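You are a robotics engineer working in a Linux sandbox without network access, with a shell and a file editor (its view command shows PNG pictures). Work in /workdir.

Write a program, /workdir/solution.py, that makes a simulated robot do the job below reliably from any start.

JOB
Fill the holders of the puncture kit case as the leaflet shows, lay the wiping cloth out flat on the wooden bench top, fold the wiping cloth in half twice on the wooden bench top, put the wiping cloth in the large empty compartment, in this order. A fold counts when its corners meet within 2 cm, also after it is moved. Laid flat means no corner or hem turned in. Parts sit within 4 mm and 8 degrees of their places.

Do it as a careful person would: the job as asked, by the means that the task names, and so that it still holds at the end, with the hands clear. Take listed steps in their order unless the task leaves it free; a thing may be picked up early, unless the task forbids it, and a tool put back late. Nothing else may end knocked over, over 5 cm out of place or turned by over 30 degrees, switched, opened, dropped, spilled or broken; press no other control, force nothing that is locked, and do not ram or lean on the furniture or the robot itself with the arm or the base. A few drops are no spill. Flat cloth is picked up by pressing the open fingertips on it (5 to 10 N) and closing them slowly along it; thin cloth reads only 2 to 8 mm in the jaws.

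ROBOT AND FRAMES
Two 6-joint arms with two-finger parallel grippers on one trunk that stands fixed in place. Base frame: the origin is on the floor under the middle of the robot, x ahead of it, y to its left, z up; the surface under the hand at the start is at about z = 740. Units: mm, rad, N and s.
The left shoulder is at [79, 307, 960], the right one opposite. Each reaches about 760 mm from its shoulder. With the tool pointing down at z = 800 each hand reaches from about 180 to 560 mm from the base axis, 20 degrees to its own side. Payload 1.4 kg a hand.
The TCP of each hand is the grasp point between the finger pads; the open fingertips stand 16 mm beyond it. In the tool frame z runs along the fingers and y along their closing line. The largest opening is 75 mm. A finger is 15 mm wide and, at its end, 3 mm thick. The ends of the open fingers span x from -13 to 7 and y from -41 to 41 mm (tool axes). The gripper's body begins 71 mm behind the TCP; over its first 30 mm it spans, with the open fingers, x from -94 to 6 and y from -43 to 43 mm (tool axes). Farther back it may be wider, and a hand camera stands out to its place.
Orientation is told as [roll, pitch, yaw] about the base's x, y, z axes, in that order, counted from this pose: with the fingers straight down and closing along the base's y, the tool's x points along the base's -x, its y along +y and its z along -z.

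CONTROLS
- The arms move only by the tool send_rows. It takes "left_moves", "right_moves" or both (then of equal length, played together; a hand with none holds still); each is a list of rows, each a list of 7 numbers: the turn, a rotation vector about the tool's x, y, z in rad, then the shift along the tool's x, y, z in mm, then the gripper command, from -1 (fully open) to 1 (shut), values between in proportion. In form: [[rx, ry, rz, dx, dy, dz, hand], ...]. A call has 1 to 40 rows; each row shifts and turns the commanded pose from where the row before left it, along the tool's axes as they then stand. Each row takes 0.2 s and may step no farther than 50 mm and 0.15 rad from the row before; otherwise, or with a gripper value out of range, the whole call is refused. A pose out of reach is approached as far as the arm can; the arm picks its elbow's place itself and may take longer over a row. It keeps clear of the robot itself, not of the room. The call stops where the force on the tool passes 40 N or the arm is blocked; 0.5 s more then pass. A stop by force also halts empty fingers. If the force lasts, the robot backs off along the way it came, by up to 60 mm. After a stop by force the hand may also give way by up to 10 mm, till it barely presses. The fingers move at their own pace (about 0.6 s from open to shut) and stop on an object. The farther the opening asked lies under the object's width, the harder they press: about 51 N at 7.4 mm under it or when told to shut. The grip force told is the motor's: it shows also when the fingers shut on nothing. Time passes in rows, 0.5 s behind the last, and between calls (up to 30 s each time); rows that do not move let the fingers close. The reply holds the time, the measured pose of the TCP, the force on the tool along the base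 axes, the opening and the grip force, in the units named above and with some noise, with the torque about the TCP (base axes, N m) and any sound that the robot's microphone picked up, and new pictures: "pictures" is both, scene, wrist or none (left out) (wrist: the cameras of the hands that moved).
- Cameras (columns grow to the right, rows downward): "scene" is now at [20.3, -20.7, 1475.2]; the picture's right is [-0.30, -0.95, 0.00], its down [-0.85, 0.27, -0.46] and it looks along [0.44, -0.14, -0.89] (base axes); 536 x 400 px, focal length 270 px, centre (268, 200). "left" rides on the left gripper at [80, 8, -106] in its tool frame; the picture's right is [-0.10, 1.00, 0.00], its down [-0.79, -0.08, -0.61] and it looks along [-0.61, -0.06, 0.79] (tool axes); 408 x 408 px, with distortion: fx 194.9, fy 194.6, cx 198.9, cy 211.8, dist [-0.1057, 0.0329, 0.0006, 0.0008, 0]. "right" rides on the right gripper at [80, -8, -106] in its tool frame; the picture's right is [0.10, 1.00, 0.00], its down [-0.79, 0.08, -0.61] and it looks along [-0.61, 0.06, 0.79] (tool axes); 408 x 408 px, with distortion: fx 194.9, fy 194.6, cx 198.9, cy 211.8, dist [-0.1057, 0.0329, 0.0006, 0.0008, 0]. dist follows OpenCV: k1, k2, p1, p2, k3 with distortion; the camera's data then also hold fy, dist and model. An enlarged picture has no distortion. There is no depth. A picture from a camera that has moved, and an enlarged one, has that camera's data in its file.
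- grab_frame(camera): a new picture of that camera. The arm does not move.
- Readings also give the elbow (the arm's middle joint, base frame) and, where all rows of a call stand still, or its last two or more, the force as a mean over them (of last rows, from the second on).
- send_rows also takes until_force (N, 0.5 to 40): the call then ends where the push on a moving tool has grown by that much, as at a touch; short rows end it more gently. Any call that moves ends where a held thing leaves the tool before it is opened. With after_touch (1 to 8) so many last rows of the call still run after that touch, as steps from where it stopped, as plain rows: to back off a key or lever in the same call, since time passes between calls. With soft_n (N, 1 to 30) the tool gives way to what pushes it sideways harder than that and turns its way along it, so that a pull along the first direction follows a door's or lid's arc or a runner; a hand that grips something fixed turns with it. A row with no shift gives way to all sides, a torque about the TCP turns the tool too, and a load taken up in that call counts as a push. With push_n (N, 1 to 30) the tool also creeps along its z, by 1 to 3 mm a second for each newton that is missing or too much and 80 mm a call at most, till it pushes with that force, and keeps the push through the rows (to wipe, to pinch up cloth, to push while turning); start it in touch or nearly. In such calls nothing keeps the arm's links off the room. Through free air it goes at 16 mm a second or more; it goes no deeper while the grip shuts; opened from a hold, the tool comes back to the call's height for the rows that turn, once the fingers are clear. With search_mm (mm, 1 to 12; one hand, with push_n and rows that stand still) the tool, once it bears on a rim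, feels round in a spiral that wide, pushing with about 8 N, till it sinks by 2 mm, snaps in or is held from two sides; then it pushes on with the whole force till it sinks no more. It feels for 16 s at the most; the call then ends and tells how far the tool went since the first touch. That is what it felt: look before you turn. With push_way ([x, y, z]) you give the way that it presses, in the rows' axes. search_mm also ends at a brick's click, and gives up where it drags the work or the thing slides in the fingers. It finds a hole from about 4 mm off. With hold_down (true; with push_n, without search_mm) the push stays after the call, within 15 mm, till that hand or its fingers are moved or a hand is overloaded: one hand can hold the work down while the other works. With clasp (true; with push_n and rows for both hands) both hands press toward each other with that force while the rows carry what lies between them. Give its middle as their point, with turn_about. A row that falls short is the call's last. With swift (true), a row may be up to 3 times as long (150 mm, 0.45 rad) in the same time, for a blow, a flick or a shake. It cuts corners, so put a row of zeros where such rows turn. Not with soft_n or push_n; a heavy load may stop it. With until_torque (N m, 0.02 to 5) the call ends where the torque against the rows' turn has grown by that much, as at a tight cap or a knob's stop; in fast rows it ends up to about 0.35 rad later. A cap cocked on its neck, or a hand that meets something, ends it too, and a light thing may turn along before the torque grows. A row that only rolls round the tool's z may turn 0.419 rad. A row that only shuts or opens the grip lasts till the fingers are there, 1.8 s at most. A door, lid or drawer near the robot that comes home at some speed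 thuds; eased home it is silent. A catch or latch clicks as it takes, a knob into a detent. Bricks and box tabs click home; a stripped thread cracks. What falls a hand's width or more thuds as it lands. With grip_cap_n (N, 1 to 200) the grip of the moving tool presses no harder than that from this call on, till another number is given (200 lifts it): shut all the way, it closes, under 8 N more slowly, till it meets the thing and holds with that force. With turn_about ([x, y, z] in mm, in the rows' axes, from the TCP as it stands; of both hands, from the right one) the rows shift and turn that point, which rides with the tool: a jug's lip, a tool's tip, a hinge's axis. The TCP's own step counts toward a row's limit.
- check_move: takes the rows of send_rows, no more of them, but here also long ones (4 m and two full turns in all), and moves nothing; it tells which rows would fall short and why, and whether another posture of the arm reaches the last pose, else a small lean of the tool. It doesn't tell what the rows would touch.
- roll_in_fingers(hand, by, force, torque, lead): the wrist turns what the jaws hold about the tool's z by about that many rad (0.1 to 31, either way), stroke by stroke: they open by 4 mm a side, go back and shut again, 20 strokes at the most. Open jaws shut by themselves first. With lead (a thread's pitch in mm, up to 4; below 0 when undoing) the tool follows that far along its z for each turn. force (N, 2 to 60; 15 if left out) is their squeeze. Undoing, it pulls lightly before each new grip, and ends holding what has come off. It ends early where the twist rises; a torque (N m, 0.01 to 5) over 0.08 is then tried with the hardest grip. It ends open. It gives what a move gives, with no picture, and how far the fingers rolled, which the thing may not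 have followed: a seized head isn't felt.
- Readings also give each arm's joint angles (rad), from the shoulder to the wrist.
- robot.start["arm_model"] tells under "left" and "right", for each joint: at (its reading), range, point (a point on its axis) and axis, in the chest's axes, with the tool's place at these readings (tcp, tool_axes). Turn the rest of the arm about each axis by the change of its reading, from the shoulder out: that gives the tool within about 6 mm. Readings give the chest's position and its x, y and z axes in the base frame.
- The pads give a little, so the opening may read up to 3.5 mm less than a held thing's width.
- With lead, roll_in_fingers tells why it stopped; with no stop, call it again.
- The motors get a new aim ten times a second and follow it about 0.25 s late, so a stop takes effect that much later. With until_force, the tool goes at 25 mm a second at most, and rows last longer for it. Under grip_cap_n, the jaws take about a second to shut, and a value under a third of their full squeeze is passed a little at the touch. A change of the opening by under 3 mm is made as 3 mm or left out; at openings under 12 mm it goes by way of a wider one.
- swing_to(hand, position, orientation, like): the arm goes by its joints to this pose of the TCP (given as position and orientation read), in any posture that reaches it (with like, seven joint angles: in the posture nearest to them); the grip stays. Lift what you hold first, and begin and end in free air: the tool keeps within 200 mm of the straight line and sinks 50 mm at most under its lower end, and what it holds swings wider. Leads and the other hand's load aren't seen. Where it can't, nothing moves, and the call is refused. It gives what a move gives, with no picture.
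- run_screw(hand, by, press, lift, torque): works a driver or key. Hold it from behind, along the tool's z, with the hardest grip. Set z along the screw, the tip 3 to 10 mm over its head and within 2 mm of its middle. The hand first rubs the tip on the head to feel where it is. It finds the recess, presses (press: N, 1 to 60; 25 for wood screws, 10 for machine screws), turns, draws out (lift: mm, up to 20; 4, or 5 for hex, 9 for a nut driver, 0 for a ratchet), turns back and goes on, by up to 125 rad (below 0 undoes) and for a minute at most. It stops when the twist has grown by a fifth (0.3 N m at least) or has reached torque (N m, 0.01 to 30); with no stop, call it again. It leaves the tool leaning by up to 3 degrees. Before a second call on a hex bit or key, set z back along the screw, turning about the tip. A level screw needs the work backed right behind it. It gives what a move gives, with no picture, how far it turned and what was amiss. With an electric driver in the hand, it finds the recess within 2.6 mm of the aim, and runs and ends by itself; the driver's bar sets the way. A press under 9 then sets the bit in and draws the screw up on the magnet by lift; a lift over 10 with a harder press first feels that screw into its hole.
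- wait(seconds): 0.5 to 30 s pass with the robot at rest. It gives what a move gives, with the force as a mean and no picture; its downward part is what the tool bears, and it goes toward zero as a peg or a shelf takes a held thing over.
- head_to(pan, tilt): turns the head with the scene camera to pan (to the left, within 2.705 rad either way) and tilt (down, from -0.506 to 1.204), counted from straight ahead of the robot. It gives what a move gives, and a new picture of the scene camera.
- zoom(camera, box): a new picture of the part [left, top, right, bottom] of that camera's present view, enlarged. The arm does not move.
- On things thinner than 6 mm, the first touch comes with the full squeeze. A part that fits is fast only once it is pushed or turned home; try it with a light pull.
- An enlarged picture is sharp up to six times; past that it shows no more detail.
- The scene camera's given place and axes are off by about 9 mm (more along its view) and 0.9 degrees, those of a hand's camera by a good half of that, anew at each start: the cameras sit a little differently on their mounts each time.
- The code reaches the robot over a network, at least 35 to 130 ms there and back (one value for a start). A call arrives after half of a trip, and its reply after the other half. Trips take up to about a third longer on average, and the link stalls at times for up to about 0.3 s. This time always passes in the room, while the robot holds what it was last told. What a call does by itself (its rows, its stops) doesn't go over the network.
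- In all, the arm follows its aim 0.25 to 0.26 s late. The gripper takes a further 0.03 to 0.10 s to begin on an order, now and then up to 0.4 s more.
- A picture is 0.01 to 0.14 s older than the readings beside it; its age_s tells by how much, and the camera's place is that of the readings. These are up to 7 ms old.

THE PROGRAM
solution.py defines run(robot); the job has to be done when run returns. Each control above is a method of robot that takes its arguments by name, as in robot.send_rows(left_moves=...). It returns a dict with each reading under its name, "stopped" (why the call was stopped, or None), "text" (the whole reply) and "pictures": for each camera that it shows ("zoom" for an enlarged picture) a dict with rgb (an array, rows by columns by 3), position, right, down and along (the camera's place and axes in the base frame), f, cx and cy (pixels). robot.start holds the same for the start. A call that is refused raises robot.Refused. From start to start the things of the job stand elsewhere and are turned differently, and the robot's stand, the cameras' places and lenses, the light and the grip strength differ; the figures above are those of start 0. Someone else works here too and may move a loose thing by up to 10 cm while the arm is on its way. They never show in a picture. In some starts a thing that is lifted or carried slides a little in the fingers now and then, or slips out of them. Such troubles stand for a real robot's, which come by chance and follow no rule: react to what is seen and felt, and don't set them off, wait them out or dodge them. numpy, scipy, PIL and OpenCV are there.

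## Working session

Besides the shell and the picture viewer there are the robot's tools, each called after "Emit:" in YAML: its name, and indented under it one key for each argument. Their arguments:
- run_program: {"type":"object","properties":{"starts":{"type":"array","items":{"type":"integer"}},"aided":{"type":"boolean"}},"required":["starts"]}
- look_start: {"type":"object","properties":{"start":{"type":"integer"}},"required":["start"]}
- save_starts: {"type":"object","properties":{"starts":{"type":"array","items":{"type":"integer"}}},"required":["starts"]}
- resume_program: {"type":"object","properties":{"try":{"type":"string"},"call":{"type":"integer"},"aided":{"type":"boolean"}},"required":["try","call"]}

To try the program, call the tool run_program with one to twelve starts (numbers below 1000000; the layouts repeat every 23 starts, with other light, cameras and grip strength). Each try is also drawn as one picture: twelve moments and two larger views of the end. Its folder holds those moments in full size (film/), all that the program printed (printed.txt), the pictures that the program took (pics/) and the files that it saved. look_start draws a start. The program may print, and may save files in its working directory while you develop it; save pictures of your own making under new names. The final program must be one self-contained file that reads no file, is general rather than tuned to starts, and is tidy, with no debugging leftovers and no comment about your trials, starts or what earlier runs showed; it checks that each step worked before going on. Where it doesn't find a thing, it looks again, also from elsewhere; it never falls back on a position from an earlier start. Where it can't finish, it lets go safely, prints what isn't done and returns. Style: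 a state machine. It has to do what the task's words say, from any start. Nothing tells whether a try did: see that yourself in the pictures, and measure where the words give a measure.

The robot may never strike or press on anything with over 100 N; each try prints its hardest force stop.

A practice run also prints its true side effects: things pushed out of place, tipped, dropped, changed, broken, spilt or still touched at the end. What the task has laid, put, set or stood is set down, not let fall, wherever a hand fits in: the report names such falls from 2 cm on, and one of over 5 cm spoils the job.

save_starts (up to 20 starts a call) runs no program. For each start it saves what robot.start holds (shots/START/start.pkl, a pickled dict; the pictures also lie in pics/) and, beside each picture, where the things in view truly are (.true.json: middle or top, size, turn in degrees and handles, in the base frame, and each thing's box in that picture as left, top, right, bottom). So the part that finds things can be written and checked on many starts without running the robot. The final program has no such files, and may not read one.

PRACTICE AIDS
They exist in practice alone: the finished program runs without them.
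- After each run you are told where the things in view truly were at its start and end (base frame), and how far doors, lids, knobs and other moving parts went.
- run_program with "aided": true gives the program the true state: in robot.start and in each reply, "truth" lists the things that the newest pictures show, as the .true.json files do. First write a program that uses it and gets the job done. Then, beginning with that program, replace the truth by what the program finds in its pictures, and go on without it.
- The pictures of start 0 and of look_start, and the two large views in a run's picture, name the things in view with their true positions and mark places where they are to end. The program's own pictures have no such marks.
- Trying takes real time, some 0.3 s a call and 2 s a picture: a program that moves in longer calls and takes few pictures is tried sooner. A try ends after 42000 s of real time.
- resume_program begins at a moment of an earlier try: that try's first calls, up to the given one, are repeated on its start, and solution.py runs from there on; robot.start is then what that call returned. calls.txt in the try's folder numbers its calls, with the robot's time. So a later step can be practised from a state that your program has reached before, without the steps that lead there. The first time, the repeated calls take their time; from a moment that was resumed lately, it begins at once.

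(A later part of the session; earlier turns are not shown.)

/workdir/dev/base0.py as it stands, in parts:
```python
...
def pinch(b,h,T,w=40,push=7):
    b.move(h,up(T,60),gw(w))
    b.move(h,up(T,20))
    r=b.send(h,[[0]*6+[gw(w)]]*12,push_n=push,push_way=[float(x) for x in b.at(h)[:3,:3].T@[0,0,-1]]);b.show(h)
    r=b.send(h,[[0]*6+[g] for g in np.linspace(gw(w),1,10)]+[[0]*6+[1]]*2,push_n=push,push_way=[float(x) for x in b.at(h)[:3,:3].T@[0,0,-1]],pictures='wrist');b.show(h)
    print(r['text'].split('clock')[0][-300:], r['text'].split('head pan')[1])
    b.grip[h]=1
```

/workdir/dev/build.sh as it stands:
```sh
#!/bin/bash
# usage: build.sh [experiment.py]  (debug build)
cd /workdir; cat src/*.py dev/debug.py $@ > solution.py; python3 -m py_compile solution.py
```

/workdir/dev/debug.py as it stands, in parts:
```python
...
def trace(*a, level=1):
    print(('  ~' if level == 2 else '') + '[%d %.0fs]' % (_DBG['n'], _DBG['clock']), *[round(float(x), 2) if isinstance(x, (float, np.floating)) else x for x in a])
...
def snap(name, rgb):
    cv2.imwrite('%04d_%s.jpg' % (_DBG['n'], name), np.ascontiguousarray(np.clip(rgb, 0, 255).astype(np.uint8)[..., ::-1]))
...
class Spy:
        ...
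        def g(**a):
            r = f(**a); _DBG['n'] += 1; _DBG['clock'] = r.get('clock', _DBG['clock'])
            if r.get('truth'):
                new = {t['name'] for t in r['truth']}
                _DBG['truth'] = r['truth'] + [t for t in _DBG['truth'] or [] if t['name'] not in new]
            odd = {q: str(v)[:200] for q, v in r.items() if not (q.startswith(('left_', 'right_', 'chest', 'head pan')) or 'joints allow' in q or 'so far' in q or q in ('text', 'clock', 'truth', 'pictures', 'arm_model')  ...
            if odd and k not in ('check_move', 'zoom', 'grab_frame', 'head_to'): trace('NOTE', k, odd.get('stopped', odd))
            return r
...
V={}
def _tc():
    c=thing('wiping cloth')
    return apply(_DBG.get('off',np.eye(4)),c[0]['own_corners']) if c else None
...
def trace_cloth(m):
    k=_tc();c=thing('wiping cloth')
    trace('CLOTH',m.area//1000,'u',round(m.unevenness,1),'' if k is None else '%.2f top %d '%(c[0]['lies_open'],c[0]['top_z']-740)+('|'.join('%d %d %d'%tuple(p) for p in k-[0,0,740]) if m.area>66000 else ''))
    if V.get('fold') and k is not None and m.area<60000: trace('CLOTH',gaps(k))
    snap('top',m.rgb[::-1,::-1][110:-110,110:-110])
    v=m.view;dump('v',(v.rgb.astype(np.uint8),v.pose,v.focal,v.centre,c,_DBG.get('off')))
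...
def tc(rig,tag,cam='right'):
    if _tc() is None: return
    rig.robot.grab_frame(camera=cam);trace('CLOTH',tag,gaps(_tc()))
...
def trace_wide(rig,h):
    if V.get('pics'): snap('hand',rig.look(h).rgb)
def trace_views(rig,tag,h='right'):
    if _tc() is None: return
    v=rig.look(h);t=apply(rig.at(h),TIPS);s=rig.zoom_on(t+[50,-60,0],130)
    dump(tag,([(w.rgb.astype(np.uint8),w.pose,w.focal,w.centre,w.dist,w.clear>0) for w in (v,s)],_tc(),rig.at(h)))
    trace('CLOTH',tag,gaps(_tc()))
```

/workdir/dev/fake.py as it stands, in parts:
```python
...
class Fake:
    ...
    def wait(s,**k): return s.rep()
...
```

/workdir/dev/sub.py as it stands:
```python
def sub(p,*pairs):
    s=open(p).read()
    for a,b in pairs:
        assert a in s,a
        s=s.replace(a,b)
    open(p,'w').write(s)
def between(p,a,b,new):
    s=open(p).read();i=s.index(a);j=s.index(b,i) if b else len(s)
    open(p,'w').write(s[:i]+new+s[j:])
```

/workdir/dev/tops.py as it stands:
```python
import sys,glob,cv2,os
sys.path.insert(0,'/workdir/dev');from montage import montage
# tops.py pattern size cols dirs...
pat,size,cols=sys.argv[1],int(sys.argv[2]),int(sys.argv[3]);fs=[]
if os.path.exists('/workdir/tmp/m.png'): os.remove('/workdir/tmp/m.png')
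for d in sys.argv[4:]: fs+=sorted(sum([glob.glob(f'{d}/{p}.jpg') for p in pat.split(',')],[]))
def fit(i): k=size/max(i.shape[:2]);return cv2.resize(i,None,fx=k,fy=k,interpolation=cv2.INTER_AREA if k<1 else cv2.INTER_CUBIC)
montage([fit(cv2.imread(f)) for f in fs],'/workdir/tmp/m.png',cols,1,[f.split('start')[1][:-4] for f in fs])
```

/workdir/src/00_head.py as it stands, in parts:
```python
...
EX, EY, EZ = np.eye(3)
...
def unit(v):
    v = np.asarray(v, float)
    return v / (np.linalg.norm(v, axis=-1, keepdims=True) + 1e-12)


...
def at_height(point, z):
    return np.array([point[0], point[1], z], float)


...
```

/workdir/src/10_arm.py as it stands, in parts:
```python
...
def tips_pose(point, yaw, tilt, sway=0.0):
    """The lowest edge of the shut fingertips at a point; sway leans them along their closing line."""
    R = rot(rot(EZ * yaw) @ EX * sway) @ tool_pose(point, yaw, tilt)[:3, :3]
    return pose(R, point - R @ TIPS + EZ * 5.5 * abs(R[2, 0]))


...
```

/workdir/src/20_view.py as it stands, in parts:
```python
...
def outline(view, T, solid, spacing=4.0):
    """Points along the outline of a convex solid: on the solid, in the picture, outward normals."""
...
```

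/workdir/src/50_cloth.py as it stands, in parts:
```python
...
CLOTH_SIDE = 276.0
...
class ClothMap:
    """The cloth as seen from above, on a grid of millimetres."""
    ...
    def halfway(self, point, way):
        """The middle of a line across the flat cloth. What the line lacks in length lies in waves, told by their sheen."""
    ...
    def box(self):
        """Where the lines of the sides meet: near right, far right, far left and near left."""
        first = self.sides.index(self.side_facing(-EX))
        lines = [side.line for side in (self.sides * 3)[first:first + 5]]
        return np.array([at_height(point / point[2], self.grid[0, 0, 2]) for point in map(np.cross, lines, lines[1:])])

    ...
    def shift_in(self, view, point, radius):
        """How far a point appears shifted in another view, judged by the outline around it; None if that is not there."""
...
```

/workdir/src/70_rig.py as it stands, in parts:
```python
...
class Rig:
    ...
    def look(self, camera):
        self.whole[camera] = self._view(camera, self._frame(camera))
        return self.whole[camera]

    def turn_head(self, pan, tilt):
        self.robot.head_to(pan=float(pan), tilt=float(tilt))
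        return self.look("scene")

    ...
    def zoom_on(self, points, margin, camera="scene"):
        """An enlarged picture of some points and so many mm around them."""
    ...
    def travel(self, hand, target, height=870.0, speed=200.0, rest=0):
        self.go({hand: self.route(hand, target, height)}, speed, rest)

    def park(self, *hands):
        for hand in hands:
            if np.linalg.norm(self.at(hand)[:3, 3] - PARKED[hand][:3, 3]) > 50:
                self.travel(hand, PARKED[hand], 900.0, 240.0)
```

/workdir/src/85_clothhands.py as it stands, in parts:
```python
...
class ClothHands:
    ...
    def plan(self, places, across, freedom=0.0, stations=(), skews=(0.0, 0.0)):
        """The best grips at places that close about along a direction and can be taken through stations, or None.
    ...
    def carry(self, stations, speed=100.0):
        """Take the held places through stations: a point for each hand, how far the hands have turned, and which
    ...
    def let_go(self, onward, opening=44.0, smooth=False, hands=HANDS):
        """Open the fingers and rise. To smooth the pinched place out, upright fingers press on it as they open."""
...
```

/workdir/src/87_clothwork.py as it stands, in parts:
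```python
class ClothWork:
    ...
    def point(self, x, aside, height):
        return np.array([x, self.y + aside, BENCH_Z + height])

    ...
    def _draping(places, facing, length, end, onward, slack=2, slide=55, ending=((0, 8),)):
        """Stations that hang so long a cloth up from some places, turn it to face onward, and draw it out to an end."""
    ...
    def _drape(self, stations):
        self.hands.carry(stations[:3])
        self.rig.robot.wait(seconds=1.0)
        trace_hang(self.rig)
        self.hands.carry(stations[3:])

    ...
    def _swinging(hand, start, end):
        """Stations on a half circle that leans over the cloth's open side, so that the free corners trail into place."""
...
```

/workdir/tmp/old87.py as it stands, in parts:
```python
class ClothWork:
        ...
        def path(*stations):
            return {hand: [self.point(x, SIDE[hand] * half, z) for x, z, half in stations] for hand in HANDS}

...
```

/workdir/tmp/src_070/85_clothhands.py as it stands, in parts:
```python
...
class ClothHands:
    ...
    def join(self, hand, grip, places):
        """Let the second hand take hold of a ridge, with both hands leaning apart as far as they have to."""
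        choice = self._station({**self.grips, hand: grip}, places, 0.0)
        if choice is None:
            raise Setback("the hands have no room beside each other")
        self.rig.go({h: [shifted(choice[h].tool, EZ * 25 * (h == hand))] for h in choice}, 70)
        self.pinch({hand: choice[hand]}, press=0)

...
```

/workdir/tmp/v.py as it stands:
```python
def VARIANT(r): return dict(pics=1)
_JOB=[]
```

View /workdir/tmp/m.png

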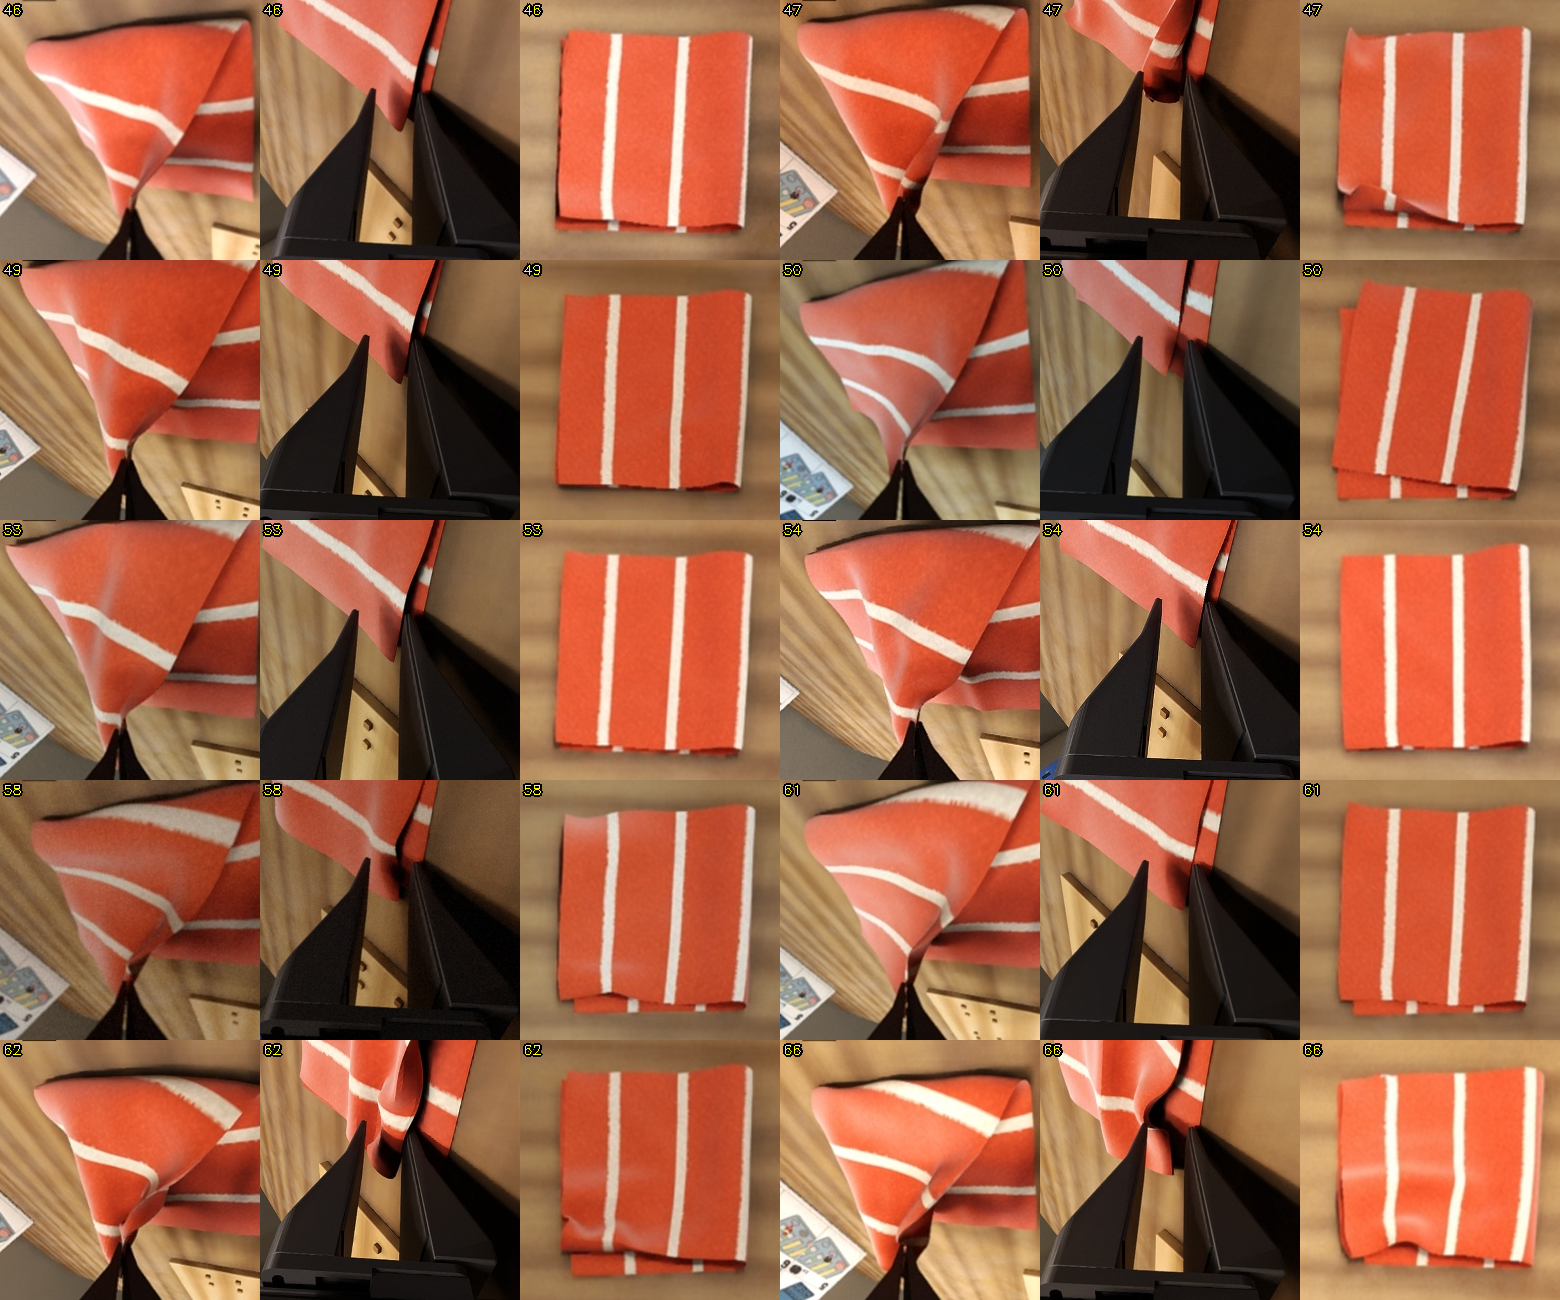

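```bash
cd /workdir && cat dev/debug.py | cut -c1-260; cat dev/j.sh; cat src/00_head.py | sed -n 1,45p
```

```text
import pickle, time, json
np.set_printoptions(precision=2, suppress=True, linewidth=200, legacy='1.25')
_T0 = time.time()
_DBG = {'n': 0, 'clock': 0, 'truth': None, 'pics': 0}
def trace(*a, level=1):
    print(('  ~' if level == 2 else '') + '[%d %.0fs]' % (_DBG['n'], _DBG['clock']), *[round(float(x), 2) if isinstance(x, (float, np.floating)) else x for x in a])
def dump(name, obj):
    pickle.dump(obj, open('%04d_%s.pkl' % (_DBG['n'], name), 'wb'))
def snap(name, rgb):
    cv2.imwrite('%04d_%s.jpg' % (_DBG['n'], name), np.ascontiguousarray(np.clip(rgb, 0, 255).astype(np.uint8)[..., ::-1]))
def thing(n):
    return [t for t in _DBG['truth'] or [] if t['name'] == n]
def true_cloth(tag=''):
    c = thing('wiping cloth')
    if c:
        trace('TRUE cloth', tag, np.array(c[0]['own_corners']).astype(int).tolist(), c[0]['lies_open'], c[0]['top_z'], {k: v for k, v in c[0].items() if k not in ('name', 'centre', 'corners', 'own_corners', 'lies_open', 'top_z')} or '')
        return np.array(c[0]['own_corners'])
class Spy:
    def __init__(s, robot):
        s._r = robot; s.start = robot.start; s.Refused = robot.Refused; _DBG['truth'] = robot.start.get('truth')
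    def __getattr__(s, k):
        f = getattr(s._r, k)
        def g(**a):
            r = f(**a); _DBG['n'] += 1; _DBG['clock'] = r.get('clock', _DBG['clock'])
            if r.get('truth'):
                new = {t['name'] for t in r['truth']}
                _DBG['truth'] = r['truth'] + [t for t in _DBG['truth'] or [] if t['name'] not in new]
            odd = {q: str(v)[:200] for q, v in r.items() if not (q.startswith(('left_', 'right_', 'chest', 'head pan')) or 'joints allow' in q or 'so far' in q or q in ('text', 'clock', 'truth', 'pictures', 'arm_model') or v is None)}
            if odd and k not in ('check_move', 'zoom', 'grab_frame', 'head_to'): trace('NOTE', k, odd.get('stopped', odd))
            return r
        return g
V={}
def _tc():
    c=thing('wiping cloth')
    return apply(_DBG.get('off',np.eye(4)),c[0]['own_corners']) if c else None
def true_near(p):
    k=_tc()
    return '' if k is None else (k-p)[np.linalg.norm(k-p,axis=1).argmin()].astype(int)
def trace_cloth(m):
    k=_tc();c=thing('wiping cloth')
    trace('CLOTH',m.area//1000,'u',round(m.unevenness,1),'' if k is None else '%.2f top %d '%(c[0]['lies_open'],c[0]['top_z']-740)+('|'.join('%d %d %d'%tuple(p) for p in k-[0,0,740]) if m.area>66000 else ''))
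    if V.get('fold') and k is not None and m.area<60000: trace('CLOTH',gaps(k))
    snap('top',m.rgb[::-1,::-1][110:-110,110:-110])
    v=m.view;dump('v',(v.rgb.astype(np.uint8),v.pose,v.focal,v.centre,c,_DBG.get('off')))
def trace_map(m,p):
    im=m.rgb.copy();q=(p-m.grid[0,0]).astype(int);cv2.circle(im,(int(q[1]),int(q[0])),3,(0,255,0),1);snap('map',im[::-1,::-1])
def trace_hand(rig,h,T=None):
    if V.get('mid') and rig.jaws[h]>35 and T is not None:
        v=rig.look(h);k=_tc();t=apply(rig.at(h),TIPS);dump('press',(v.rgb.astype(np.uint8),v.pose,v.focal,v.centre,k,t));trace('CLOTH',h[0]+'(%d %d %d)'%tuple(np.round(t-apply(T,TIPS))))
    if V.get('pics'): snap('hand',rig.zoom(h,[120,140,280,300]).rgb)
def trace_hang(rig):
    if _tc() is None: return
    rig.robot.grab_frame(camera='right')
    if V.get('pics'):
        for h in HANDS:
            if rig.jaws[h]==0: snap('hand',rig.zoom(h,[100,40,300,240]).rgb)
    if V.get('hangpic') and not V.get('fold'):
        k=_tc();snap('hang',rig.zoom_on(k[np.argsort(k[:,2])[:2]]+[0,0,30],60).rgb)
    if V.get('fold'): trace('CLOTH hang',gaps(_tc()))
    trace('HELD',[(h,rig.width(h),true_near(apply(rig.at(h),TIPS)).tolist()) for h in HANDS if rig.jaws[h]==0])
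def trace_fit(tag,v,kind,T):
    dump(tag,(v.rgb.astype(np.uint8),v.pose,v.focal,v.centre,v.clear>0,kind.name,T))
def trace_case(v,T):
    dump('case',(v.rgb.astype(np.uint8),v.pose,v.focal,v.centre,v.clear>0,T))
def true_part(kind,k):
    c=thing('puncture kit case')
    if not c: return ''
    C=pose(rot(EZ*np.radians(c[0]['yaw']+90)),[*c[0]['centre'][:2],740])
    return min([(np.round(apply(inverse(C),t['centre'])-kind.seats[k][:3,3],0).astype(int).tolist(),t['tilt'],int(t['yaw']-c[0]['yaw'])) for t in thing(kind.name)],key=lambda a:np.linalg.norm(a[0]),default='')
def trace_seat(f,tag,case,target):
    if not V.get('seat'): return
    rig,h=f.rig,f.grasp.hand;k,n=f.holder;T=rig.at(h)@f.grasp.hold;keep=f.part.pose;f.part.pose=T
    v=rig.zoom_on(apply(T,k.corners),45,h);C=f._see_case(v,case);f.part.pose=keep
    s=k.seats[n][:3,3];trace('PH',k.name[-3:],tag,'read',np.round(apply(inverse(case),T[:3,3])-s,1),'cam',np.round(apply(inverse(C),T[:3,3])-s,1),'true',true_part(k,n)[:2])
class _P(pickle.Pickler):
    def persistent_id(s,o):
        if isinstance(o,Spy): return 'robot'
        if any(o is k for k in KINDS): return 'K%d'%[k is o for k in KINDS].index(True)
        if isinstance(o,type) and globals().get(o.__name__) is o and o.__name__ not in('Counter','cKDTree','Rotation'): return 'C'+o.__name__
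        if isinstance(o,np.ndarray) and o.size>50000: return 'big'
class _U(pickle.Unpickler):
    def persistent_load(s,i): return s.robot if i=='robot' else None if i=='big' else KINDS[int(i[1:])] if i[0]=='K' else globals()[i[1:]]
def trace_state(job,state):
    n=state.__name__;V['fold']=n in('fold_once','fold_twice','stow','restore','settle','inspect')
    if n not in('pick','place'):
        trace('STATE',n)
        _P(open('%04d_j%s.pkl'%(_DBG['n'],n),'wb')).dump((job,n,{k:v for k,v in _DBG.items()}))
    if n=='make_room' and thing('puncture kit case'):
        t=thing('puncture kit case')[0];_DBG['off']=job.rig.calibration.case()@inverse(pose(rot(EZ*np.radians(t['yaw']+90)),[*t['centre'][:2],740]))
    if n==V.get('stop'):
        if n=='restore': job.rig.park(*HANDS);trace_end(job)
        else: job.cloth.look()
        raise SystemExit
def trace_end(job):
    rig=job.rig;C=rig.calibration.case();c=apply(C,[95,0,0]);rig.turn_head(heading(c),1.0);m=ClothMap(rig.zoom_on(c,150),c,z=752);trace_cloth(m)
    if thing('puncture kit case'):
        rig.look('scene');trace('END',[true_part(k,i) for k in KINDS for i in range(len(k.seats))])
def tc(rig,tag,cam='right'):
    if _tc() is None: return
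    rig.robot.grab_frame(camera=cam);trace('CLOTH',tag,gaps(_tc()))
def gaps(k):
    D=np.linalg.norm(k[:,None]-k,axis=2)
    if D.max()<150: return 'gap %d '%D.max()+'|'.join('%d %d %d'%tuple(p) for p in np.round(k-[*k.mean(0)[:2],740]))
    o=np.argsort(k[:,1]);return 'pairs '+'|'.join('%d %d %d'%tuple(np.round(np.diff(p,axis=0)[0])) for p in (k[np.sort(o[:2])],k[np.sort(o[2:])]))
def trace_wide(rig,h):
    if V.get('pics'): snap('hand',rig.look(h).rgb)
def trace_views(rig,tag,h='right'):
    if _tc() is None: return
    v=rig.look(h);t=apply(rig.at(h),TIPS);s=rig.zoom_on(t+[50,-60,0],130)
    dump(tag,([(w.rgb.astype(np.uint8),w.pose,w.focal,w.centre,w.dist,w.clear>0) for w in (v,s)],_tc(),rig.at(h)))
    trace('CLOTH',tag,gaps(_tc()))
#!/bin/bash
# j.sh "variant dict args" [job pkl [experiment.py]]  : debug build of the whole job
cd /workdir; echo "def VARIANT(r): return dict($1)" > tmp/v.py
echo "_JOB=[]" >> tmp/v.py; for f in $2; do echo "_JOB.append('$(base64 -w0 $f)')" >> tmp/v.py; done
dev/build.sh tmp/v.py dev/e11.py $3
"""Pack a puncture kit: fill the holders, then spread, fold and stow the wiping cloth.

Lengths are in mm and angles in rad. A pose is a 4 x 4 matrix in the base frame.
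"""
from collections import Counter, namedtuple
from contextlib import suppress
from copy import copy
from functools import cached_property
from itertools import chain, combinations, islice, product, takewhile
from operator import itemgetter

import cv2
import numpy as np
from scipy import ndimage
from scipy.spatial import ConvexHull, cKDTree
from scipy.spatial.transform import Rotation

HANDS = ("left", "right")
BENCH_Z = 740.0
EX, EY, EZ = np.eye(3)
by_first = itemgetter(0)


# ----------------------------------------------------------------------------- geometry

def unit(v):
    v = np.asarray(v, float)
    return v / (np.linalg.norm(v, axis=-1, keepdims=True) + 1e-12)


def wrap(angle):
    return (angle + np.pi) % (2 * np.pi) - np.pi


def heading(v):
    return np.arctan2(v[1], v[0])


def level(angle):
    """The level unit vector with this heading."""
    return np.array([np.cos(angle), np.sin(angle), 0.0])


def at_height(point, z):
    return np.array([point[0], point[1], z], float)
```

```bash
cd /workdir && cat src/70_rig.py
```

```text
# ----------------------------------------------------------------------------- the robot

GIVE = 2.0  # mm that a hand yields to a newton


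class Setback(Exception):
    """A step did not come out as it should."""


def other(hand):
    return "right" if hand == "left" else "left"


class Rig:
    """The robot's controls in terms of true poses."""

    def __init__(self, robot):
        self.robot = robot
        self.last = robot.start
        self.aim = {hand: self.reading(hand) for hand in HANDS}
        self.astray = dict.fromkeys(HANDS, False)
        self.jaws = {hand: min(self.width(hand), 75.0) for hand in HANDS}
        self.whole = {camera: View(self._frame(camera)) for camera in ("scene", *HANDS)}
        self.calibration = Calibration({hand: inverse(self.reading(hand)) @ self.whole[hand].told for hand in HANDS})

    # Readings

    def reading(self, hand):
        turn = Rotation.from_euler("xyz", self.last[hand + "_orientation"]).as_matrix()
        return pose(turn @ DOWN, self.last[hand + "_position"])

    def at(self, hand):
        return self.calibration.tool(hand, self.reading(hand))

    def aimed(self, hand):
        return self.calibration.tool(hand, self.aim[hand])

    def width(self, hand):
        return self.last[hand + "_grip_width"]

    def force(self, hand):
        return np.array(self.last[hand + "_wrist_force"])

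    def margin(self, hand, T, room=0.0):
        """The joints' margin at a pose, and so many mm farther from the shoulder."""
        reading = self.calibration.reading_for(hand, T)
        beyond = shifted(reading, rot(EZ * bearing(hand, T[:3, 3])) @ EX * room)
        return min(reach_margin(hand, reading), reach_margin(hand, beyond))

    # Pictures

    def _frame(self, camera):
        return self.robot.grab_frame(camera=camera)["pictures"][camera]

    def _view(self, camera, picture):
        view = View(picture)
        view.pose = self.calibration.camera(camera, view.told)
        if camera == "scene":
            view.hide([DECK] + [solid for hand in HANDS for solid in self._arm_solids(hand)])
        else:
            tool = view.pose @ inverse(self.calibration.mount(camera))
            view.hide([apply(tool, s) for s in finger_solids(self.width(camera)) + [PALM]],
                      int(1 + 1.5 * view.scale_at(tool[:3, 3])))
        return view

    def _arm_solids(self, hand):
        frames = link_frames(hand, joints(hand, self.reading(hand)))
        ball = 55 * np.r_[circle(1, 0, 8), circle(0.7, 0.7, 8), circle(0.7, -0.7, 8)]
        tool = self.at(hand)
        spine = [f[:3, 3] for f in frames[1:5]] + [apply(tool, [-44, 0, -110])]
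        camera = apply(tool, self.calibration.mount(hand)[:3, 3])
        return ([np.r_[ball + a, ball + b] for a, b in zip(spine, spine[1:])]
                + [apply(tool, s) for s in finger_solids(self.width(hand)) + [PALM]]
                + [np.r_[ball * 0.35 + camera, ball * 0.35 + spine[-1]]])

    def look(self, camera):
        self.whole[camera] = self._view(camera, self._frame(camera))
        return self.whole[camera]

    def turn_head(self, pan, tilt):
        self.robot.head_to(pan=float(pan), tilt=float(tilt))
        return self.look("scene")

    def zoom(self, camera, box):
        picture = self.robot.zoom(camera=camera, box=[int(round(b)) for b in box])["pictures"]["zoom"]
        return self._view(camera, picture)

    def zoom_on(self, points, margin, camera="scene"):
        """An enlarged picture of some points and so many mm around them."""
        view = copy(self.whole[camera])
        told = view.told if camera == "scene" else self.reading(camera) @ self.calibration.mounts[camera]
        view.pose = self.calibration.camera(camera, told)
        ring = circle(margin, 0, 8) @ view.pose[:3, :3].T
        pixels = view.project(np.reshape(points, (-1, 1, 3)) + ring).reshape(-1, 2)
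        low = np.clip(pixels.min(0), 0, view.size - 30)
        return self.zoom(camera, np.r_[low, np.clip(pixels.max(0), low + 30, view.size)])

    # Moves

    def _rows(self, hand, start, end, count):
        turn = rotvec(start[:3, :3].T @ end[:3, :3]) / count
        shift = start[:3, :3].T @ (end[:3, 3] - start[:3, 3]) / count
        return [[*turn, *(rot(-turn * k) @ shift), 1 - self.jaws[hand] / 37.5] for k in range(count)]

    def send(self, rows, loaded=False, **options):
        """Play rows for one or both hands; gives why they were stopped, or None.

        The commanded poses are kept track of, and set right by the readings unless a load
        holds the hands off them.
        """
        for first in range(0, max(map(len, rows.values())), 40):
            batch = {hand: [[float(x) for x in row] for row in own[first:first + 40]]
                     for hand, own in rows.items()}
            self.last = self.robot.send_rows(**{h + "_moves": r for h, r in batch.items()}, **options)
            stopped = self.last["stopped"] or next(
                (f"{key}: {why}" for key, why in self.last.items() if "out of reach" in key), None)
            for hand, own in batch.items():
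                for row in own:
                    self.aim[hand] = stepped(self.aim[hand], row[:6])
                lag = step_between(self.aim[hand], self.reading(hand))
                trace("lag", hand, lag * [57, 57, 57, 1, 1, 1], self.force(hand), list(options), stopped, level=2)
                self.astray[hand] = np.linalg.norm(lag[3:]) > 7 or np.linalg.norm(lag[:3]) > 0.04
                if stopped or "push_n" in options:
                    self.aim[hand] = self.reading(hand)
                    if not stopped:
                        way = np.array(options["push_way"]) * GIVE * options["push_n"]
                        self.aim[hand] = stepped(self.aim[hand], np.r_[0, 0, 0, way])
                elif not loaded:
                    self.aim[hand] = stepped(self.aim[hand], lag * (1.0 if self.astray[hand] else 0.25))
            if stopped:
                break
        return stopped

    def move(self, paths, speed=150.0, rest=0, **options):
        """Take hands through equally long lists of poses, at so many mm a second."""
        aims = {hand: [self.aim[hand]] + [self.calibration.reading_for(hand, T) for T in path]
                for hand, path in paths.items()}
        rows = {hand: [] for hand in paths}
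        for k in range(len(next(iter(paths.values())))):
            steps = np.array([step_between(a[k], a[k + 1]) for a in aims.values()])
            count = int(np.ceil(max(np.linalg.norm(steps[:, 3:], axis=1).max() / (0.2 * speed),
                                    np.linalg.norm(steps[:, :3], axis=1).max() / 0.145, 1)))
            for hand, a in aims.items():
                rows[hand] += self._rows(hand, a[k], a[k + 1], count)
        for hand in rows:
            rows[hand] += self.still(hand, rest)
        return self.send(rows, **options)

    def passed(self, paths):
        """How many poses of their paths the hands have left behind."""
        misses = sum(np.linalg.norm([step_between(T, self.at(hand)) * [100, 100, 100, 1, 1, 1] for T in path], axis=1)
                     for hand, path in paths.items())
        return int(misses.argmin()) + 1

    def go(self, paths, speed=150.0, rest=0, loaded=False):
        """As move, for a way that has to be free. Where a joint comes to its end on the way, the hands go on from there."""
        stopped = self.move(paths, speed, rest, loaded=loaded)
        for _ in range(4):
            if stopped and "out of reach" in stopped:
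                paths = {hand: path[min(self.passed(paths), len(path) - 1):] for hand, path in paths.items()}
                stopped = self.move(paths, speed, rest, loaded=loaded)
        if not stopped and not loaded and any(self.astray[hand] for hand in paths):
            stopped = self.move({hand: path[-1:] for hand, path in paths.items()}, speed, rest)
        if stopped:
            raise Setback(f"a move was stopped: {stopped}")

    def ease(self, hand, target, tolerance, step=50.0):
        """Work the soft arm onto a nearby pose, correcting its aim by the readings.

        It sinks by a step at most at a time, and only while it is about over the pose.
        """
        for _ in range(16):
            over = self.above(hand, target, max(self.at(hand)[2, 3] - target[2, 3], 0))
            goal = self.calibration.reading_for(hand, shifted(target, EX * (over - target)[0, 3]))
            now = self.reading(hand)
            turn, way = step_between(now, goal)[:3], goal[:3, 3] - now[:3, 3]
            aside = np.linalg.norm(np.r_[way[:2], turn * [25, 25, 50]])
            trace("ease", way, aside, level=2)
            if aside < tolerance and abs(way[2]) < 0.8 + tolerance:
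                return
            way[2] = max(way[2], -step * min(tolerance / aside, 1) ** 2)
            count = int(np.linalg.norm(np.r_[way / 10, turn / 0.1])) + 1
            aim = shifted(stepped(self.aim[hand], np.r_[turn, 0, 0, 0]), way)
            stopped = self.send({hand: self._rows(hand, self.aim[hand], aim, count) + self.still(hand, 1)}, loaded=True)
            if stopped or np.linalg.norm(self.aim[hand][:3, 3] - self.reading(hand)[:3, 3]) > 10:
                return

    def still(self, hand, count):
        return [[0.0] * 6 + [1 - self.jaws[hand] / 37.5]] * count

    def set_jaws(self, hand, opening, rows=1, **options):
        """Bring the fingers to an opening, evenly over so many rows."""
        widths = np.linspace(min(self.width(hand), 75.0), opening, rows + 1)[1:]
        self.jaws[hand] = opening
        return self.send({hand: [[0.0] * 6 + [min(1 - w / 37.5, 1.0)] for w in widths]}, **options)

    def work_jaws(self, opening, targets, **options):
        """Open or shut the fingers slowly while the hands go to poses."""
        for _ in range(4):
            starts = {hand: min(self.width(hand), 75.0) for hand in targets}
            count = max(3, *(int(abs(opening - start) / 4.5) for start in starts.values()))
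            rows = {}
            for hand, target in targets.items():
                self.jaws[hand] = opening
                steps = self._rows(hand, self.aim[hand], self.calibration.reading_for(hand, target), count)
                widths = np.linspace(starts[hand], opening, count + 1)[1:]
                rows[hand] = [step[:6] + [1 - width / 37.5] for step, width in zip(steps, widths)]
            if not self.send(rows, loaded=True, **options):
                break

    def route(self, hand, target, height, start=None):
        """Poses that lead up to a height, across it by the joints, and down to a target."""
        start = self.at(hand) if start is None else start
        ends = [self.raised(hand, T, height) for T in (start, target)]
        first, last = (joints(hand, self.leaned(hand, self.off_deck(hand, T), 0.05)) for T in ends)
        path = [start, self.off_deck(hand, start, self.width(hand), 10.0), ends[0]]
        for q in np.linspace(first, last, int(np.abs(last - first).max() / 0.5) + 2):
            T = link_frames(hand, q)[-1]
            T[2, 3] = max(T[2, 3], min(ends[0][2, 3], ends[1][2, 3]))
            path.append(self.leaned(hand, self.off_deck(hand, T), 0.03))
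        path += [ends[1], target]
        return [T for before, T in zip(path, path[1:-1])
                if min(np.abs(T - before).max(), np.abs(T - target).max()) > 3] + [target]

    def off_deck(self, hand, T, opening=75.0, room=15.0):
        """T moved ahead until the hand keeps that far from the deck."""
        reading = self.calibration.reading_for(hand, T)
        ahead = next(x for x in range(0, 900, 3) if deck_margin(shifted(reading, EX * x), opening) >= room)
        return shifted(T, EX * ahead)

    def above(self, hand, T, rise):
        """The pose so many mm over T, or a little ahead of that where the deck is in the way."""
        return self.off_deck(hand, shifted(T, EZ * rise), max(self.jaws[hand], self.width(hand)), min(5 + rise / 2, 12))

    def leaned(self, hand, T, margin=0.12):
        """T leaning outward as far as the arm's joints need for that margin."""
        across = rot(EZ * bearing(hand, T[:3, 3])) @ EY
        for lean in np.arange(0, 0.65, 0.1):
            leaning = pose(rot(-across * lean) @ T[:3, :3], T[:3, 3])
            if joint_margin(hand, self.calibration.reading_for(hand, leaning)) > margin:
                return leaning
        return T

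    def raised(self, hand, T, height):
        """T lifted to a height, as the arm can take it there."""
        if T[2, 3] >= height:
            return T
        margin = min(0.12, joint_margin(hand, self.calibration.reading_for(hand, T)))
        leaning = self.leaned(hand, self.above(hand, T, height - T[2, 3]), margin)
        return self.above(hand, pose(leaning[:3, :3], T[:3, 3]), height - T[2, 3])

    def travel(self, hand, target, height=870.0, speed=200.0, rest=0):
        self.go({hand: self.route(hand, target, height)}, speed, rest)

    def park(self, *hands):
        for hand in hands:
            if np.linalg.norm(self.at(hand)[:3, 3] - PARKED[hand][:3, 3]) > 50:
                self.travel(hand, PARKED[hand], 900.0, 240.0)
```

```bash
cd /workdir && ls runs/092_start{47,50,58,66,61}/*_j{fold_once,fold_twice,inspect,stow}.pkl 2>/dev/null | tr '\n' ' '; cat dev/e11.py; grep -A28 "STATE fold_twice" runs/092_start66/printed.txt | grep -v "  ~" | cut -c1-150
```

```text
runs/092_start47/0768_jfold_once.pkl runs/092_start47/0802_jinspect.pkl runs/092_start47/0806_jfold_twice.pkl runs/092_start47/0829_jinspect.pkl runs/092_start47/0833_jstow.pkl runs/092_start50/0440_jfold_once.pkl runs/092_start50/0473_jinspect.pkl runs/092_start50/0477_jfold_twice.pkl runs/092_start50/0500_jinspect.pkl runs/092_start50/0504_jstow.pkl runs/092_start58/0524_jfold_once.pkl runs/092_start58/0559_jinspect.pkl runs/092_start58/0563_jfold_twice.pkl runs/092_start58/0586_jinspect.pkl runs/092_start58/0590_jstow.pkl runs/092_start61/0523_jfold_once.pkl runs/092_start61/0557_jinspect.pkl runs/092_start61/0561_jfold_twice.pkl runs/092_start61/0586_jinspect.pkl runs/092_start61/0590_jstow.pkl runs/092_start66/0678_jfold_once.pkl runs/092_start66/0711_jinspect.pkl runs/092_start66/0715_jfold_twice.pkl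 runs/092_start66/0738_jinspect.pkl runs/092_start66/1119_jfold_once.pkl runs/092_start66/1155_jinspect.pkl def run(robot):
    import io,base64
    V.update(VARIANT(robot));trace('V',V);robot=Spy(robot)
    try:
        if robot.start['clock']>1:
            def ld(b):
                u=_U(io.BytesIO(base64.b64decode(b)));u.robot=robot;return u.load()
            job,n,d=min(map(ld,_JOB),key=lambda j:abs(j[2]['clock']-robot.start['clock'])+np.abs(np.subtract(j[0].rig.last['right_position'],robot.start['right_position'])).sum()*5);_DBG.update(d);assert abs(d['clock']-robot.start['clock'])<5,'stale';job.rig.last=robot.wait(seconds=0.5)
            if 'main' in globals(): main(job)
            else: job.run(getattr(job,V.get('state',n)))
        else:
            job=Job(robot)
            if V.get('nofill'): Filler.choose=lambda s:False
            job.run()
    except SystemExit: pass
    except Exception as e:
        import traceback;print('CRASH',repr(e),[(f.name,f.lineno) for f in traceback.extract_tb(e.__traceback__)])
    finally:
        print(' '*2500)
[715 1185s] STATE fold_twice
[718 1187s] CLOTH 38 u 11.0 0.51 top 8 
[718 1187s] CLOTH pairs 1 -2 -2|2 -1 -3
[721 1191s] shift_in [ 2.16 -1.41  0.09 -1.42] 0.31
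[727 1198s] pinch right -1.62 0.0 2.0
[731 1205s] shift_in [-6.68 -8.8  -0.26  0.75] 0.19
[734 1208s] CLOTH down gap 31 3 -12 3|-6 15 1|-4 12 2|6 -14 1
[738 1212s] STATE inspect
[742 1217s] CLOTH 20 u 16.2 0.27 top 17 
[742 1217s] CLOTH gap 28 2 -12 3|-4 14 1|-2 11 2|4 -13 1
[742 1217s] CLOTH o132 t16
[742 1217s] STATE reopen
[742 1217s] STATE spread
[745 1218s] CLOTH 20 u 16.2 0.27 top 17 
```

```bash
cd /workdir && cp -r src tmp/src_092
grep -h -A14 "STATE fold_once" runs/092_*/printed.txt >/dev/null; for d in runs/092_* runs/091_*; do awk '/STATE fold_once/{f=1} f&&/pinch/{printf "%s %s %s %s; ",$4,$5,$6,$7; n++} n>=2{exit}' $d/printed.txt; echo; done | sort | uniq | head -24
cat > tmp/x20.py <<'EOF'
def main(job):
    self=job.cloth;rig=job.rig;V['fold']=True
    cloth, length = self.look(), CLOTH_SIDE / 2 - 18
    right, left = cloth.box.reshape(2, 2, 3).mean(1)
    along = unit(left - right)
    facing = np.cross(EZ, along)
    places = {"left": cloth.halfway(left - along * 15, facing) - facing * 1.5, "right": cloth.halfway(right + along * 15, facing)}
    stations = self._draping(places, facing, length, self.point(378, -20, 0), -EX)
    stations[-4:] = [(*station, EX * lean) for station, lean in zip(stations[-4:], (0.27, 0.63, 0.9, 0.9))]
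    self.hands.pinch(cloth, self.hands.plan(places, facing, 0.0, stations[2::5]), 180)
    self._drape(stations)
    tc(self.rig, "laid")
    self.hands.let_go(-EX, 20, hands=["left"])
    self.rig.park("left")
    places, turn, _ = stations[-1]
    hand='right';g=self.hands.grips[hand];self.hands.grips[hand]=g._replace(yaw=g.yaw+turn,tilt=0.0)
    c=self.point(440,-20,0);rig.turn_head(0,1.1);cloth=ClothMap(rig.zoom_on(c,200),c);trace_cloth(cloth)
    start=at_height(places['right'],742);left=cloth.outline[(cloth.outline@(EY-EX)).argmax()]
    trace('CLOTH',start,left,places['left'])
    along,inward=EY,EX
    end=left-along*V.get('short',12)+inward*V.get('in2',11)+EZ*10
    k0=_tc()[0]
    def go(sts,speed):
        if not V.get('swing'): return self.hands.carry(sts,speed)
        for s in sts:
            self.hands.carry([s],speed);rig.robot.grab_frame(camera='right');k=_tc()
            trace('SW','|'.join('%d %d %d'%tuple(p) for p in np.round(k-k0)));snap('sw',rig.zoom_on(k[1:3].mean(0),60).rgb)
    go(self._swinging(hand, start, end)[:6], 80)
    self.rig.robot.wait(seconds=0.5)
    trace_wide(self.rig, hand)
    shift = cloth.shift_in(self.rig.look(hand), left, 55)
    go(self._swinging(hand, start, end + (0 if shift is None else shift))[6:], 60)
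    trace_views(self.rig, "down")
    self.hands.let_go(-inward, 20)
    self.look()
EOF
dev/j.sh "pics=1,swing=1" "runs/092_start58/0524_jfold_once.pkl runs/092_start47/0768_jfold_once.pkl runs/092_start50/0440_jfold_once.pkl" tmp/x20.py
```

```text
left -1.09 0.16 2.0; right -1.09 -0.08 2.0; 
left -1.15 0.16 2.0; right -1.15 0.0 2.0; 
left -1.16 0.16 2.2; right -1.16 0.0 2.6; 
left -1.17 0.16 2.5; right -1.17 0.0 2.7; 
left -1.2 0.16 2.0; right -1.2 0.0 2.0; 
left -1.21 0.32 2.1; right -1.21 0.0 2.1; 
left -1.22 0.08 2.5; right -1.22 -0.08 2.5; 
left -1.22 0.48 1.9; right -1.22 0.0 2.1; 
left -1.26 0.16 2.2; right -1.26 0.0 2.2; 
left -1.26 0.16 2.6; right -1.26 -0.08 2.6; 
left -1.28 0.16 2.0; right -1.28 -0.08 2.0; 
left -1.28 0.16 2.8; right -1.28 0.0 2.1; 
left -1.28 0.32 2.0; right -1.28 0.0 2.1; 
left -1.32 0.16 2.7; right -1.32 0.0 2.4; 
left -1.34 0.4 2.1; right -1.34 0.0 2.2; 
left -1.41 0.08 2.7; right 1.73 0.16 1.9; 
left -1.43 0.08 2.2; right -1.43 -0.16 2.2; 
left -1.47 0.16 1.9; right 1.67 0.16 1.9; 
left -1.5 0.32 1.9; right -1.5 0.0 2.2; 
left -1.57 0.08 2.9; right -1.57 -0.08 2.2; 
```

Emit:
resume_program:
  try: "092_start58"
  call: 524
  aided: true

```text
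start 58: the program ran to its end; ended at 862 s after 78 calls; force stops 0; side effects: none; picture: runs/093_start58/film.png
truly, at the start (base frame, mm): puncture kit case middle [449.0, -153.0, 751.0], turned -73.0 degrees; tyre lever middle [380.0, 193.0, 755.0], turned -90.0 degrees; tyre lever middle [380.0, 103.0, 755.0], turned -90.0 degrees; gas cartridge middle [380.0, 147.0, 760.0], turned -90.0 degrees; gas cartridge middle [380.0, 57.0, 760.0], turned -90.0 degrees; patch tin middle [250.0, 64.0, 760.0], turned -90.0 degrees; spoke key middle [250.0, 134.0, 757.0], turned -90.0 degrees; glue bottle middle [257.0, 246.0, 753.0], turned 180.0 degrees; wiping cloth middle [610.0, 206.0, 755.0], its own corners [[632.0, 230.0, 741.0], [674.0, 159.0, 741.0], [527.0, 148.0, 743.0], [554.0, 328.0, 741.0]], 30% lying open; wooden bench top top [590.0, -300.0, 740.0], turned -90.0 degrees; large empty compartment top [541.0, -125.0, 744.0], turned -73.0 degrees; puncture parts board middle [320.0, 125.0, 746.0], turned -90.0 degrees
truly, at the end (base frame, mm): puncture kit case middle [414.0, -563.0, 751.0], turned -72.0 degrees; tyre lever middle [330.0, -517.0, 750.0], turned -72.0 degrees; tyre lever middle [345.0, -562.0, 750.0], turned -72.0 degrees; gas cartridge middle [357.0, -607.0, 755.0], turned -72.0 degrees; gas cartridge middle [372.0, -648.0, 755.0], turned -71.0 degrees; patch tin middle [245.0, -554.0, 755.0], turned -125.0 degrees; spoke key middle [266.0, -621.0, 752.0], turned -134.0 degrees; glue bottle middle [286.0, -678.0, 770.0], turned 4.0 degrees; wiping cloth middle [435.0, -94.0, 745.0], its own corners [[502.0, -34.0, 746.0], [483.0, -57.0, 746.0], [500.0, -29.0, 759.0], [502.0, -34.0, 741.0]], 26% lying open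; wooden bench top top [590.0, -300.0, 740.0], turned -90.0 degrees; large empty compartment top [505.0, -532.0, 744.0], turned -72.0 degrees; puncture parts board middle [320.0, 125.0, 746.0], turned -90.0 degrees
```

```bash
cd /workdir; grep -v "  ~" runs/093_start58/printed.txt | cut -c1-160; python3 dev/tops.py '*hand,*top,*sw' 220 7 runs/093_start58
```

```text
[0 0s] V {'pics': 1, 'swing': 1}
[528 788s] CLOTH 75 u 1.3 0.99 top 8 496 37 4|594 -207 1|352 -317 4|243 -69 2
[534 798s] shift_in [-1.18  1.97 -0.26 -2.01] 0.58
[535 798s] shift_in [-0.06  1.43  0.56 -1.65] 0.69
[544 815s] pinch left -1.16 0.16 1.9
[544 815s] pinch right -1.16 0.0 1.9
[549 821s] CLOTH hang pairs -12 -11 -8|-19 -1 -5
[549 821s] HELD [('left', 1.9, [26, 13, -111]), ('right', 1.9, [1, -5, -114])]
[551 825s] CLOTH laid pairs 4 -8 -2|0 0 -5
[559 834s] CLOTH 37 u 11.3 0.51 top 20 
[559 834s] CLOTH pairs 4 -8 -2|-1 0 -5
[559 834s] CLOTH [ 377.75 -293.01  742.  ] [363.19 -35.23 742.  ] [378.25 -49.21 748.  ]
[561 836s] SW -1 -9 0|-16 -276 -3|-11 -284 -5|-1 -9 -5
[564 838s] SW -1 -9 0|-20 -275 6|-17 -285 3|-1 -9 -5
[567 840s] SW -1 -9 0|-16 -260 24|-12 -276 21|-1 -9 -5
[570 842s] SW -1 -9 0|14 -155 2|36 -177 11|-1 -9 -5
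[573 844s] SW -1 -9 0|15 -105 -1|30 -117 3|-1 -9 -5
[576 845s] SW -1 -9 0|6 -66 -5|33 -66 12|-1 -9 -5
[580 847s] shift_in [-1.75 -4.17 -0.59  0.14] 0.44
[582 848s] SW -1 -9 -1|-8 -48 1|15 -23 5|-1 -9 -5
[585 850s] SW -1 -9 -1|-15 -39 0|4 -11 12|-1 -9 -5
[588 851s] SW -1 -9 -1|-19 -32 0|-2 -4 13|-1 -9 -5
[591 852s] SW -3 -7 0|-22 -30 0|-5 -2 13|-3 -7 -5
[594 852s] CLOTH down gap 35 5 4 6|-14 -18 6|3 9 19|5 4 1
[602 861s] CLOTH 19 u 16.5 0.26 top 22 
[602 861s] CLOTH gap 35 5 4 6|-14 -18 6|3 9 19|5 4 1
                                                                                                                                                                
```

View /workdir/tmp/m.png

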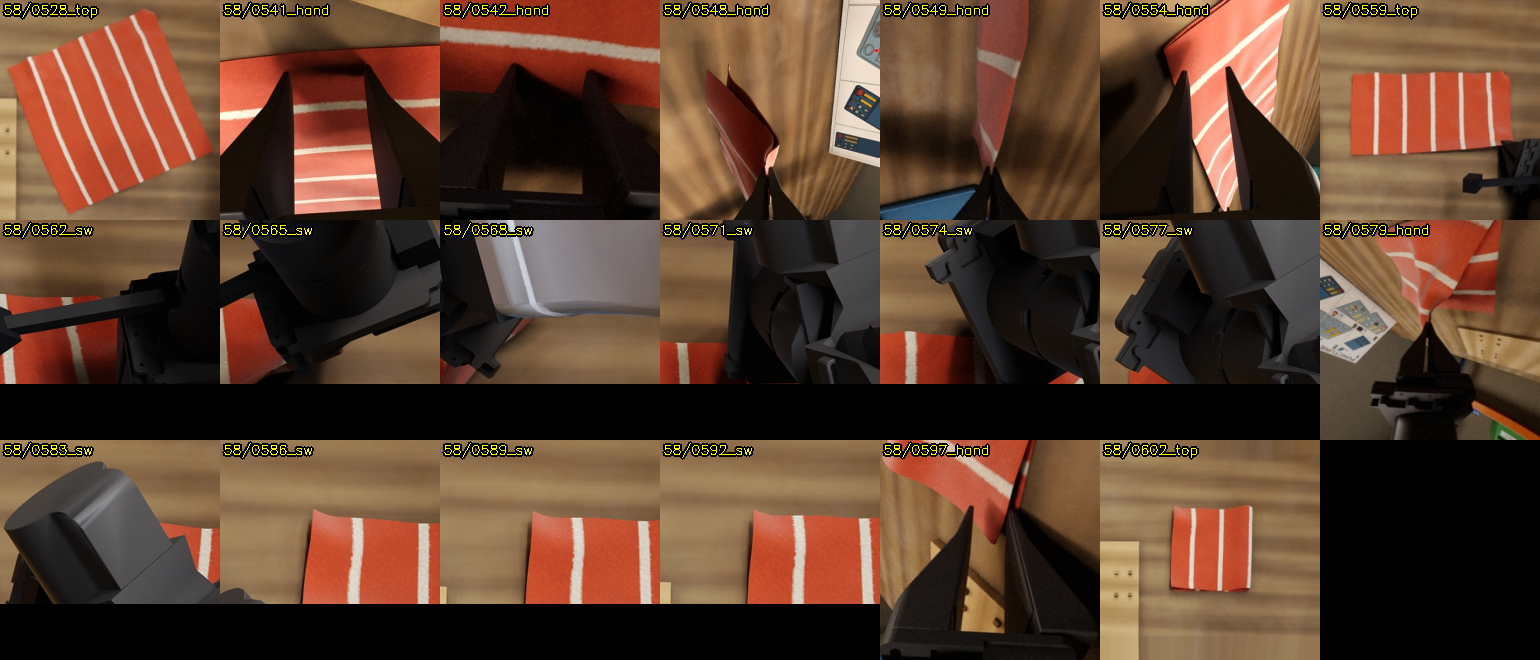

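```bash
cd /workdir && python3 - <<'EOF'
import sys;sys.path.insert(0,'dev')
from sub import *
sub('tmp/x20.py',("    k0=_tc()[0]\n","""    k0=_tc()[0]
    if V.get('swing'):
        rig.jaws['left']=75.0;rig.travel('left',tips_pose([k0[0]+25,k0[1]+130,790],-1.75,0.5));rig.look('left')
        snap('sw',rig.zoom_on(_tc()[1:3].mean(0),45,'left').rgb)
"""),("snap('sw',rig.zoom_on(k[1:3].mean(0),60).rgb)","snap('sw',rig.zoom_on(k[1:3].mean(0)+EZ*15,50,'left').rgb)"))
EOF
grep -n "def tips_pose" -A8 src/10_arm.py; grep -n "def tool_pose" -A8 src/10_arm.py;  dev/j.sh "swing=1" "runs/092_start58/0524_jfold_once.pkl" tmp/x20.py
```

```text
119:def tips_pose(point, yaw, tilt, sway=0.0):
120-    """The lowest edge of the shut fingertips at a point; sway leans them along their closing line."""
121-    R = rot(rot(EZ * yaw) @ EX * sway) @ tool_pose(point, yaw, tilt)[:3, :3]
122-    return pose(R, point - R @ TIPS + EZ * 5.5 * abs(R[2, 0]))
123-
124-
125-def finger_solids(opening):
126-    return [(solid + EY * opening / 2) * [1, side, 1] for solid in FINGER for side in (-1, 1)]
127-
113:def tool_pose(point, yaw, tilt=0.0, toward=None):
114-    """Fingers down and turned by yaw, then tilted so that they point toward a heading."""
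115-    lean = rot(rot(EZ * (yaw if toward is None else toward)) @ EY * -tilt)
116-    return pose(lean @ rot(EZ * yaw) @ DOWN, point)
117-
118-
119-def tips_pose(point, yaw, tilt, sway=0.0):
120-    """The lowest edge of the shut fingertips at a point; sway leans them along their closing line."""
121-    R = rot(rot(EZ * yaw) @ EX * sway) @ tool_pose(point, yaw, tilt)[:3, :3]
```

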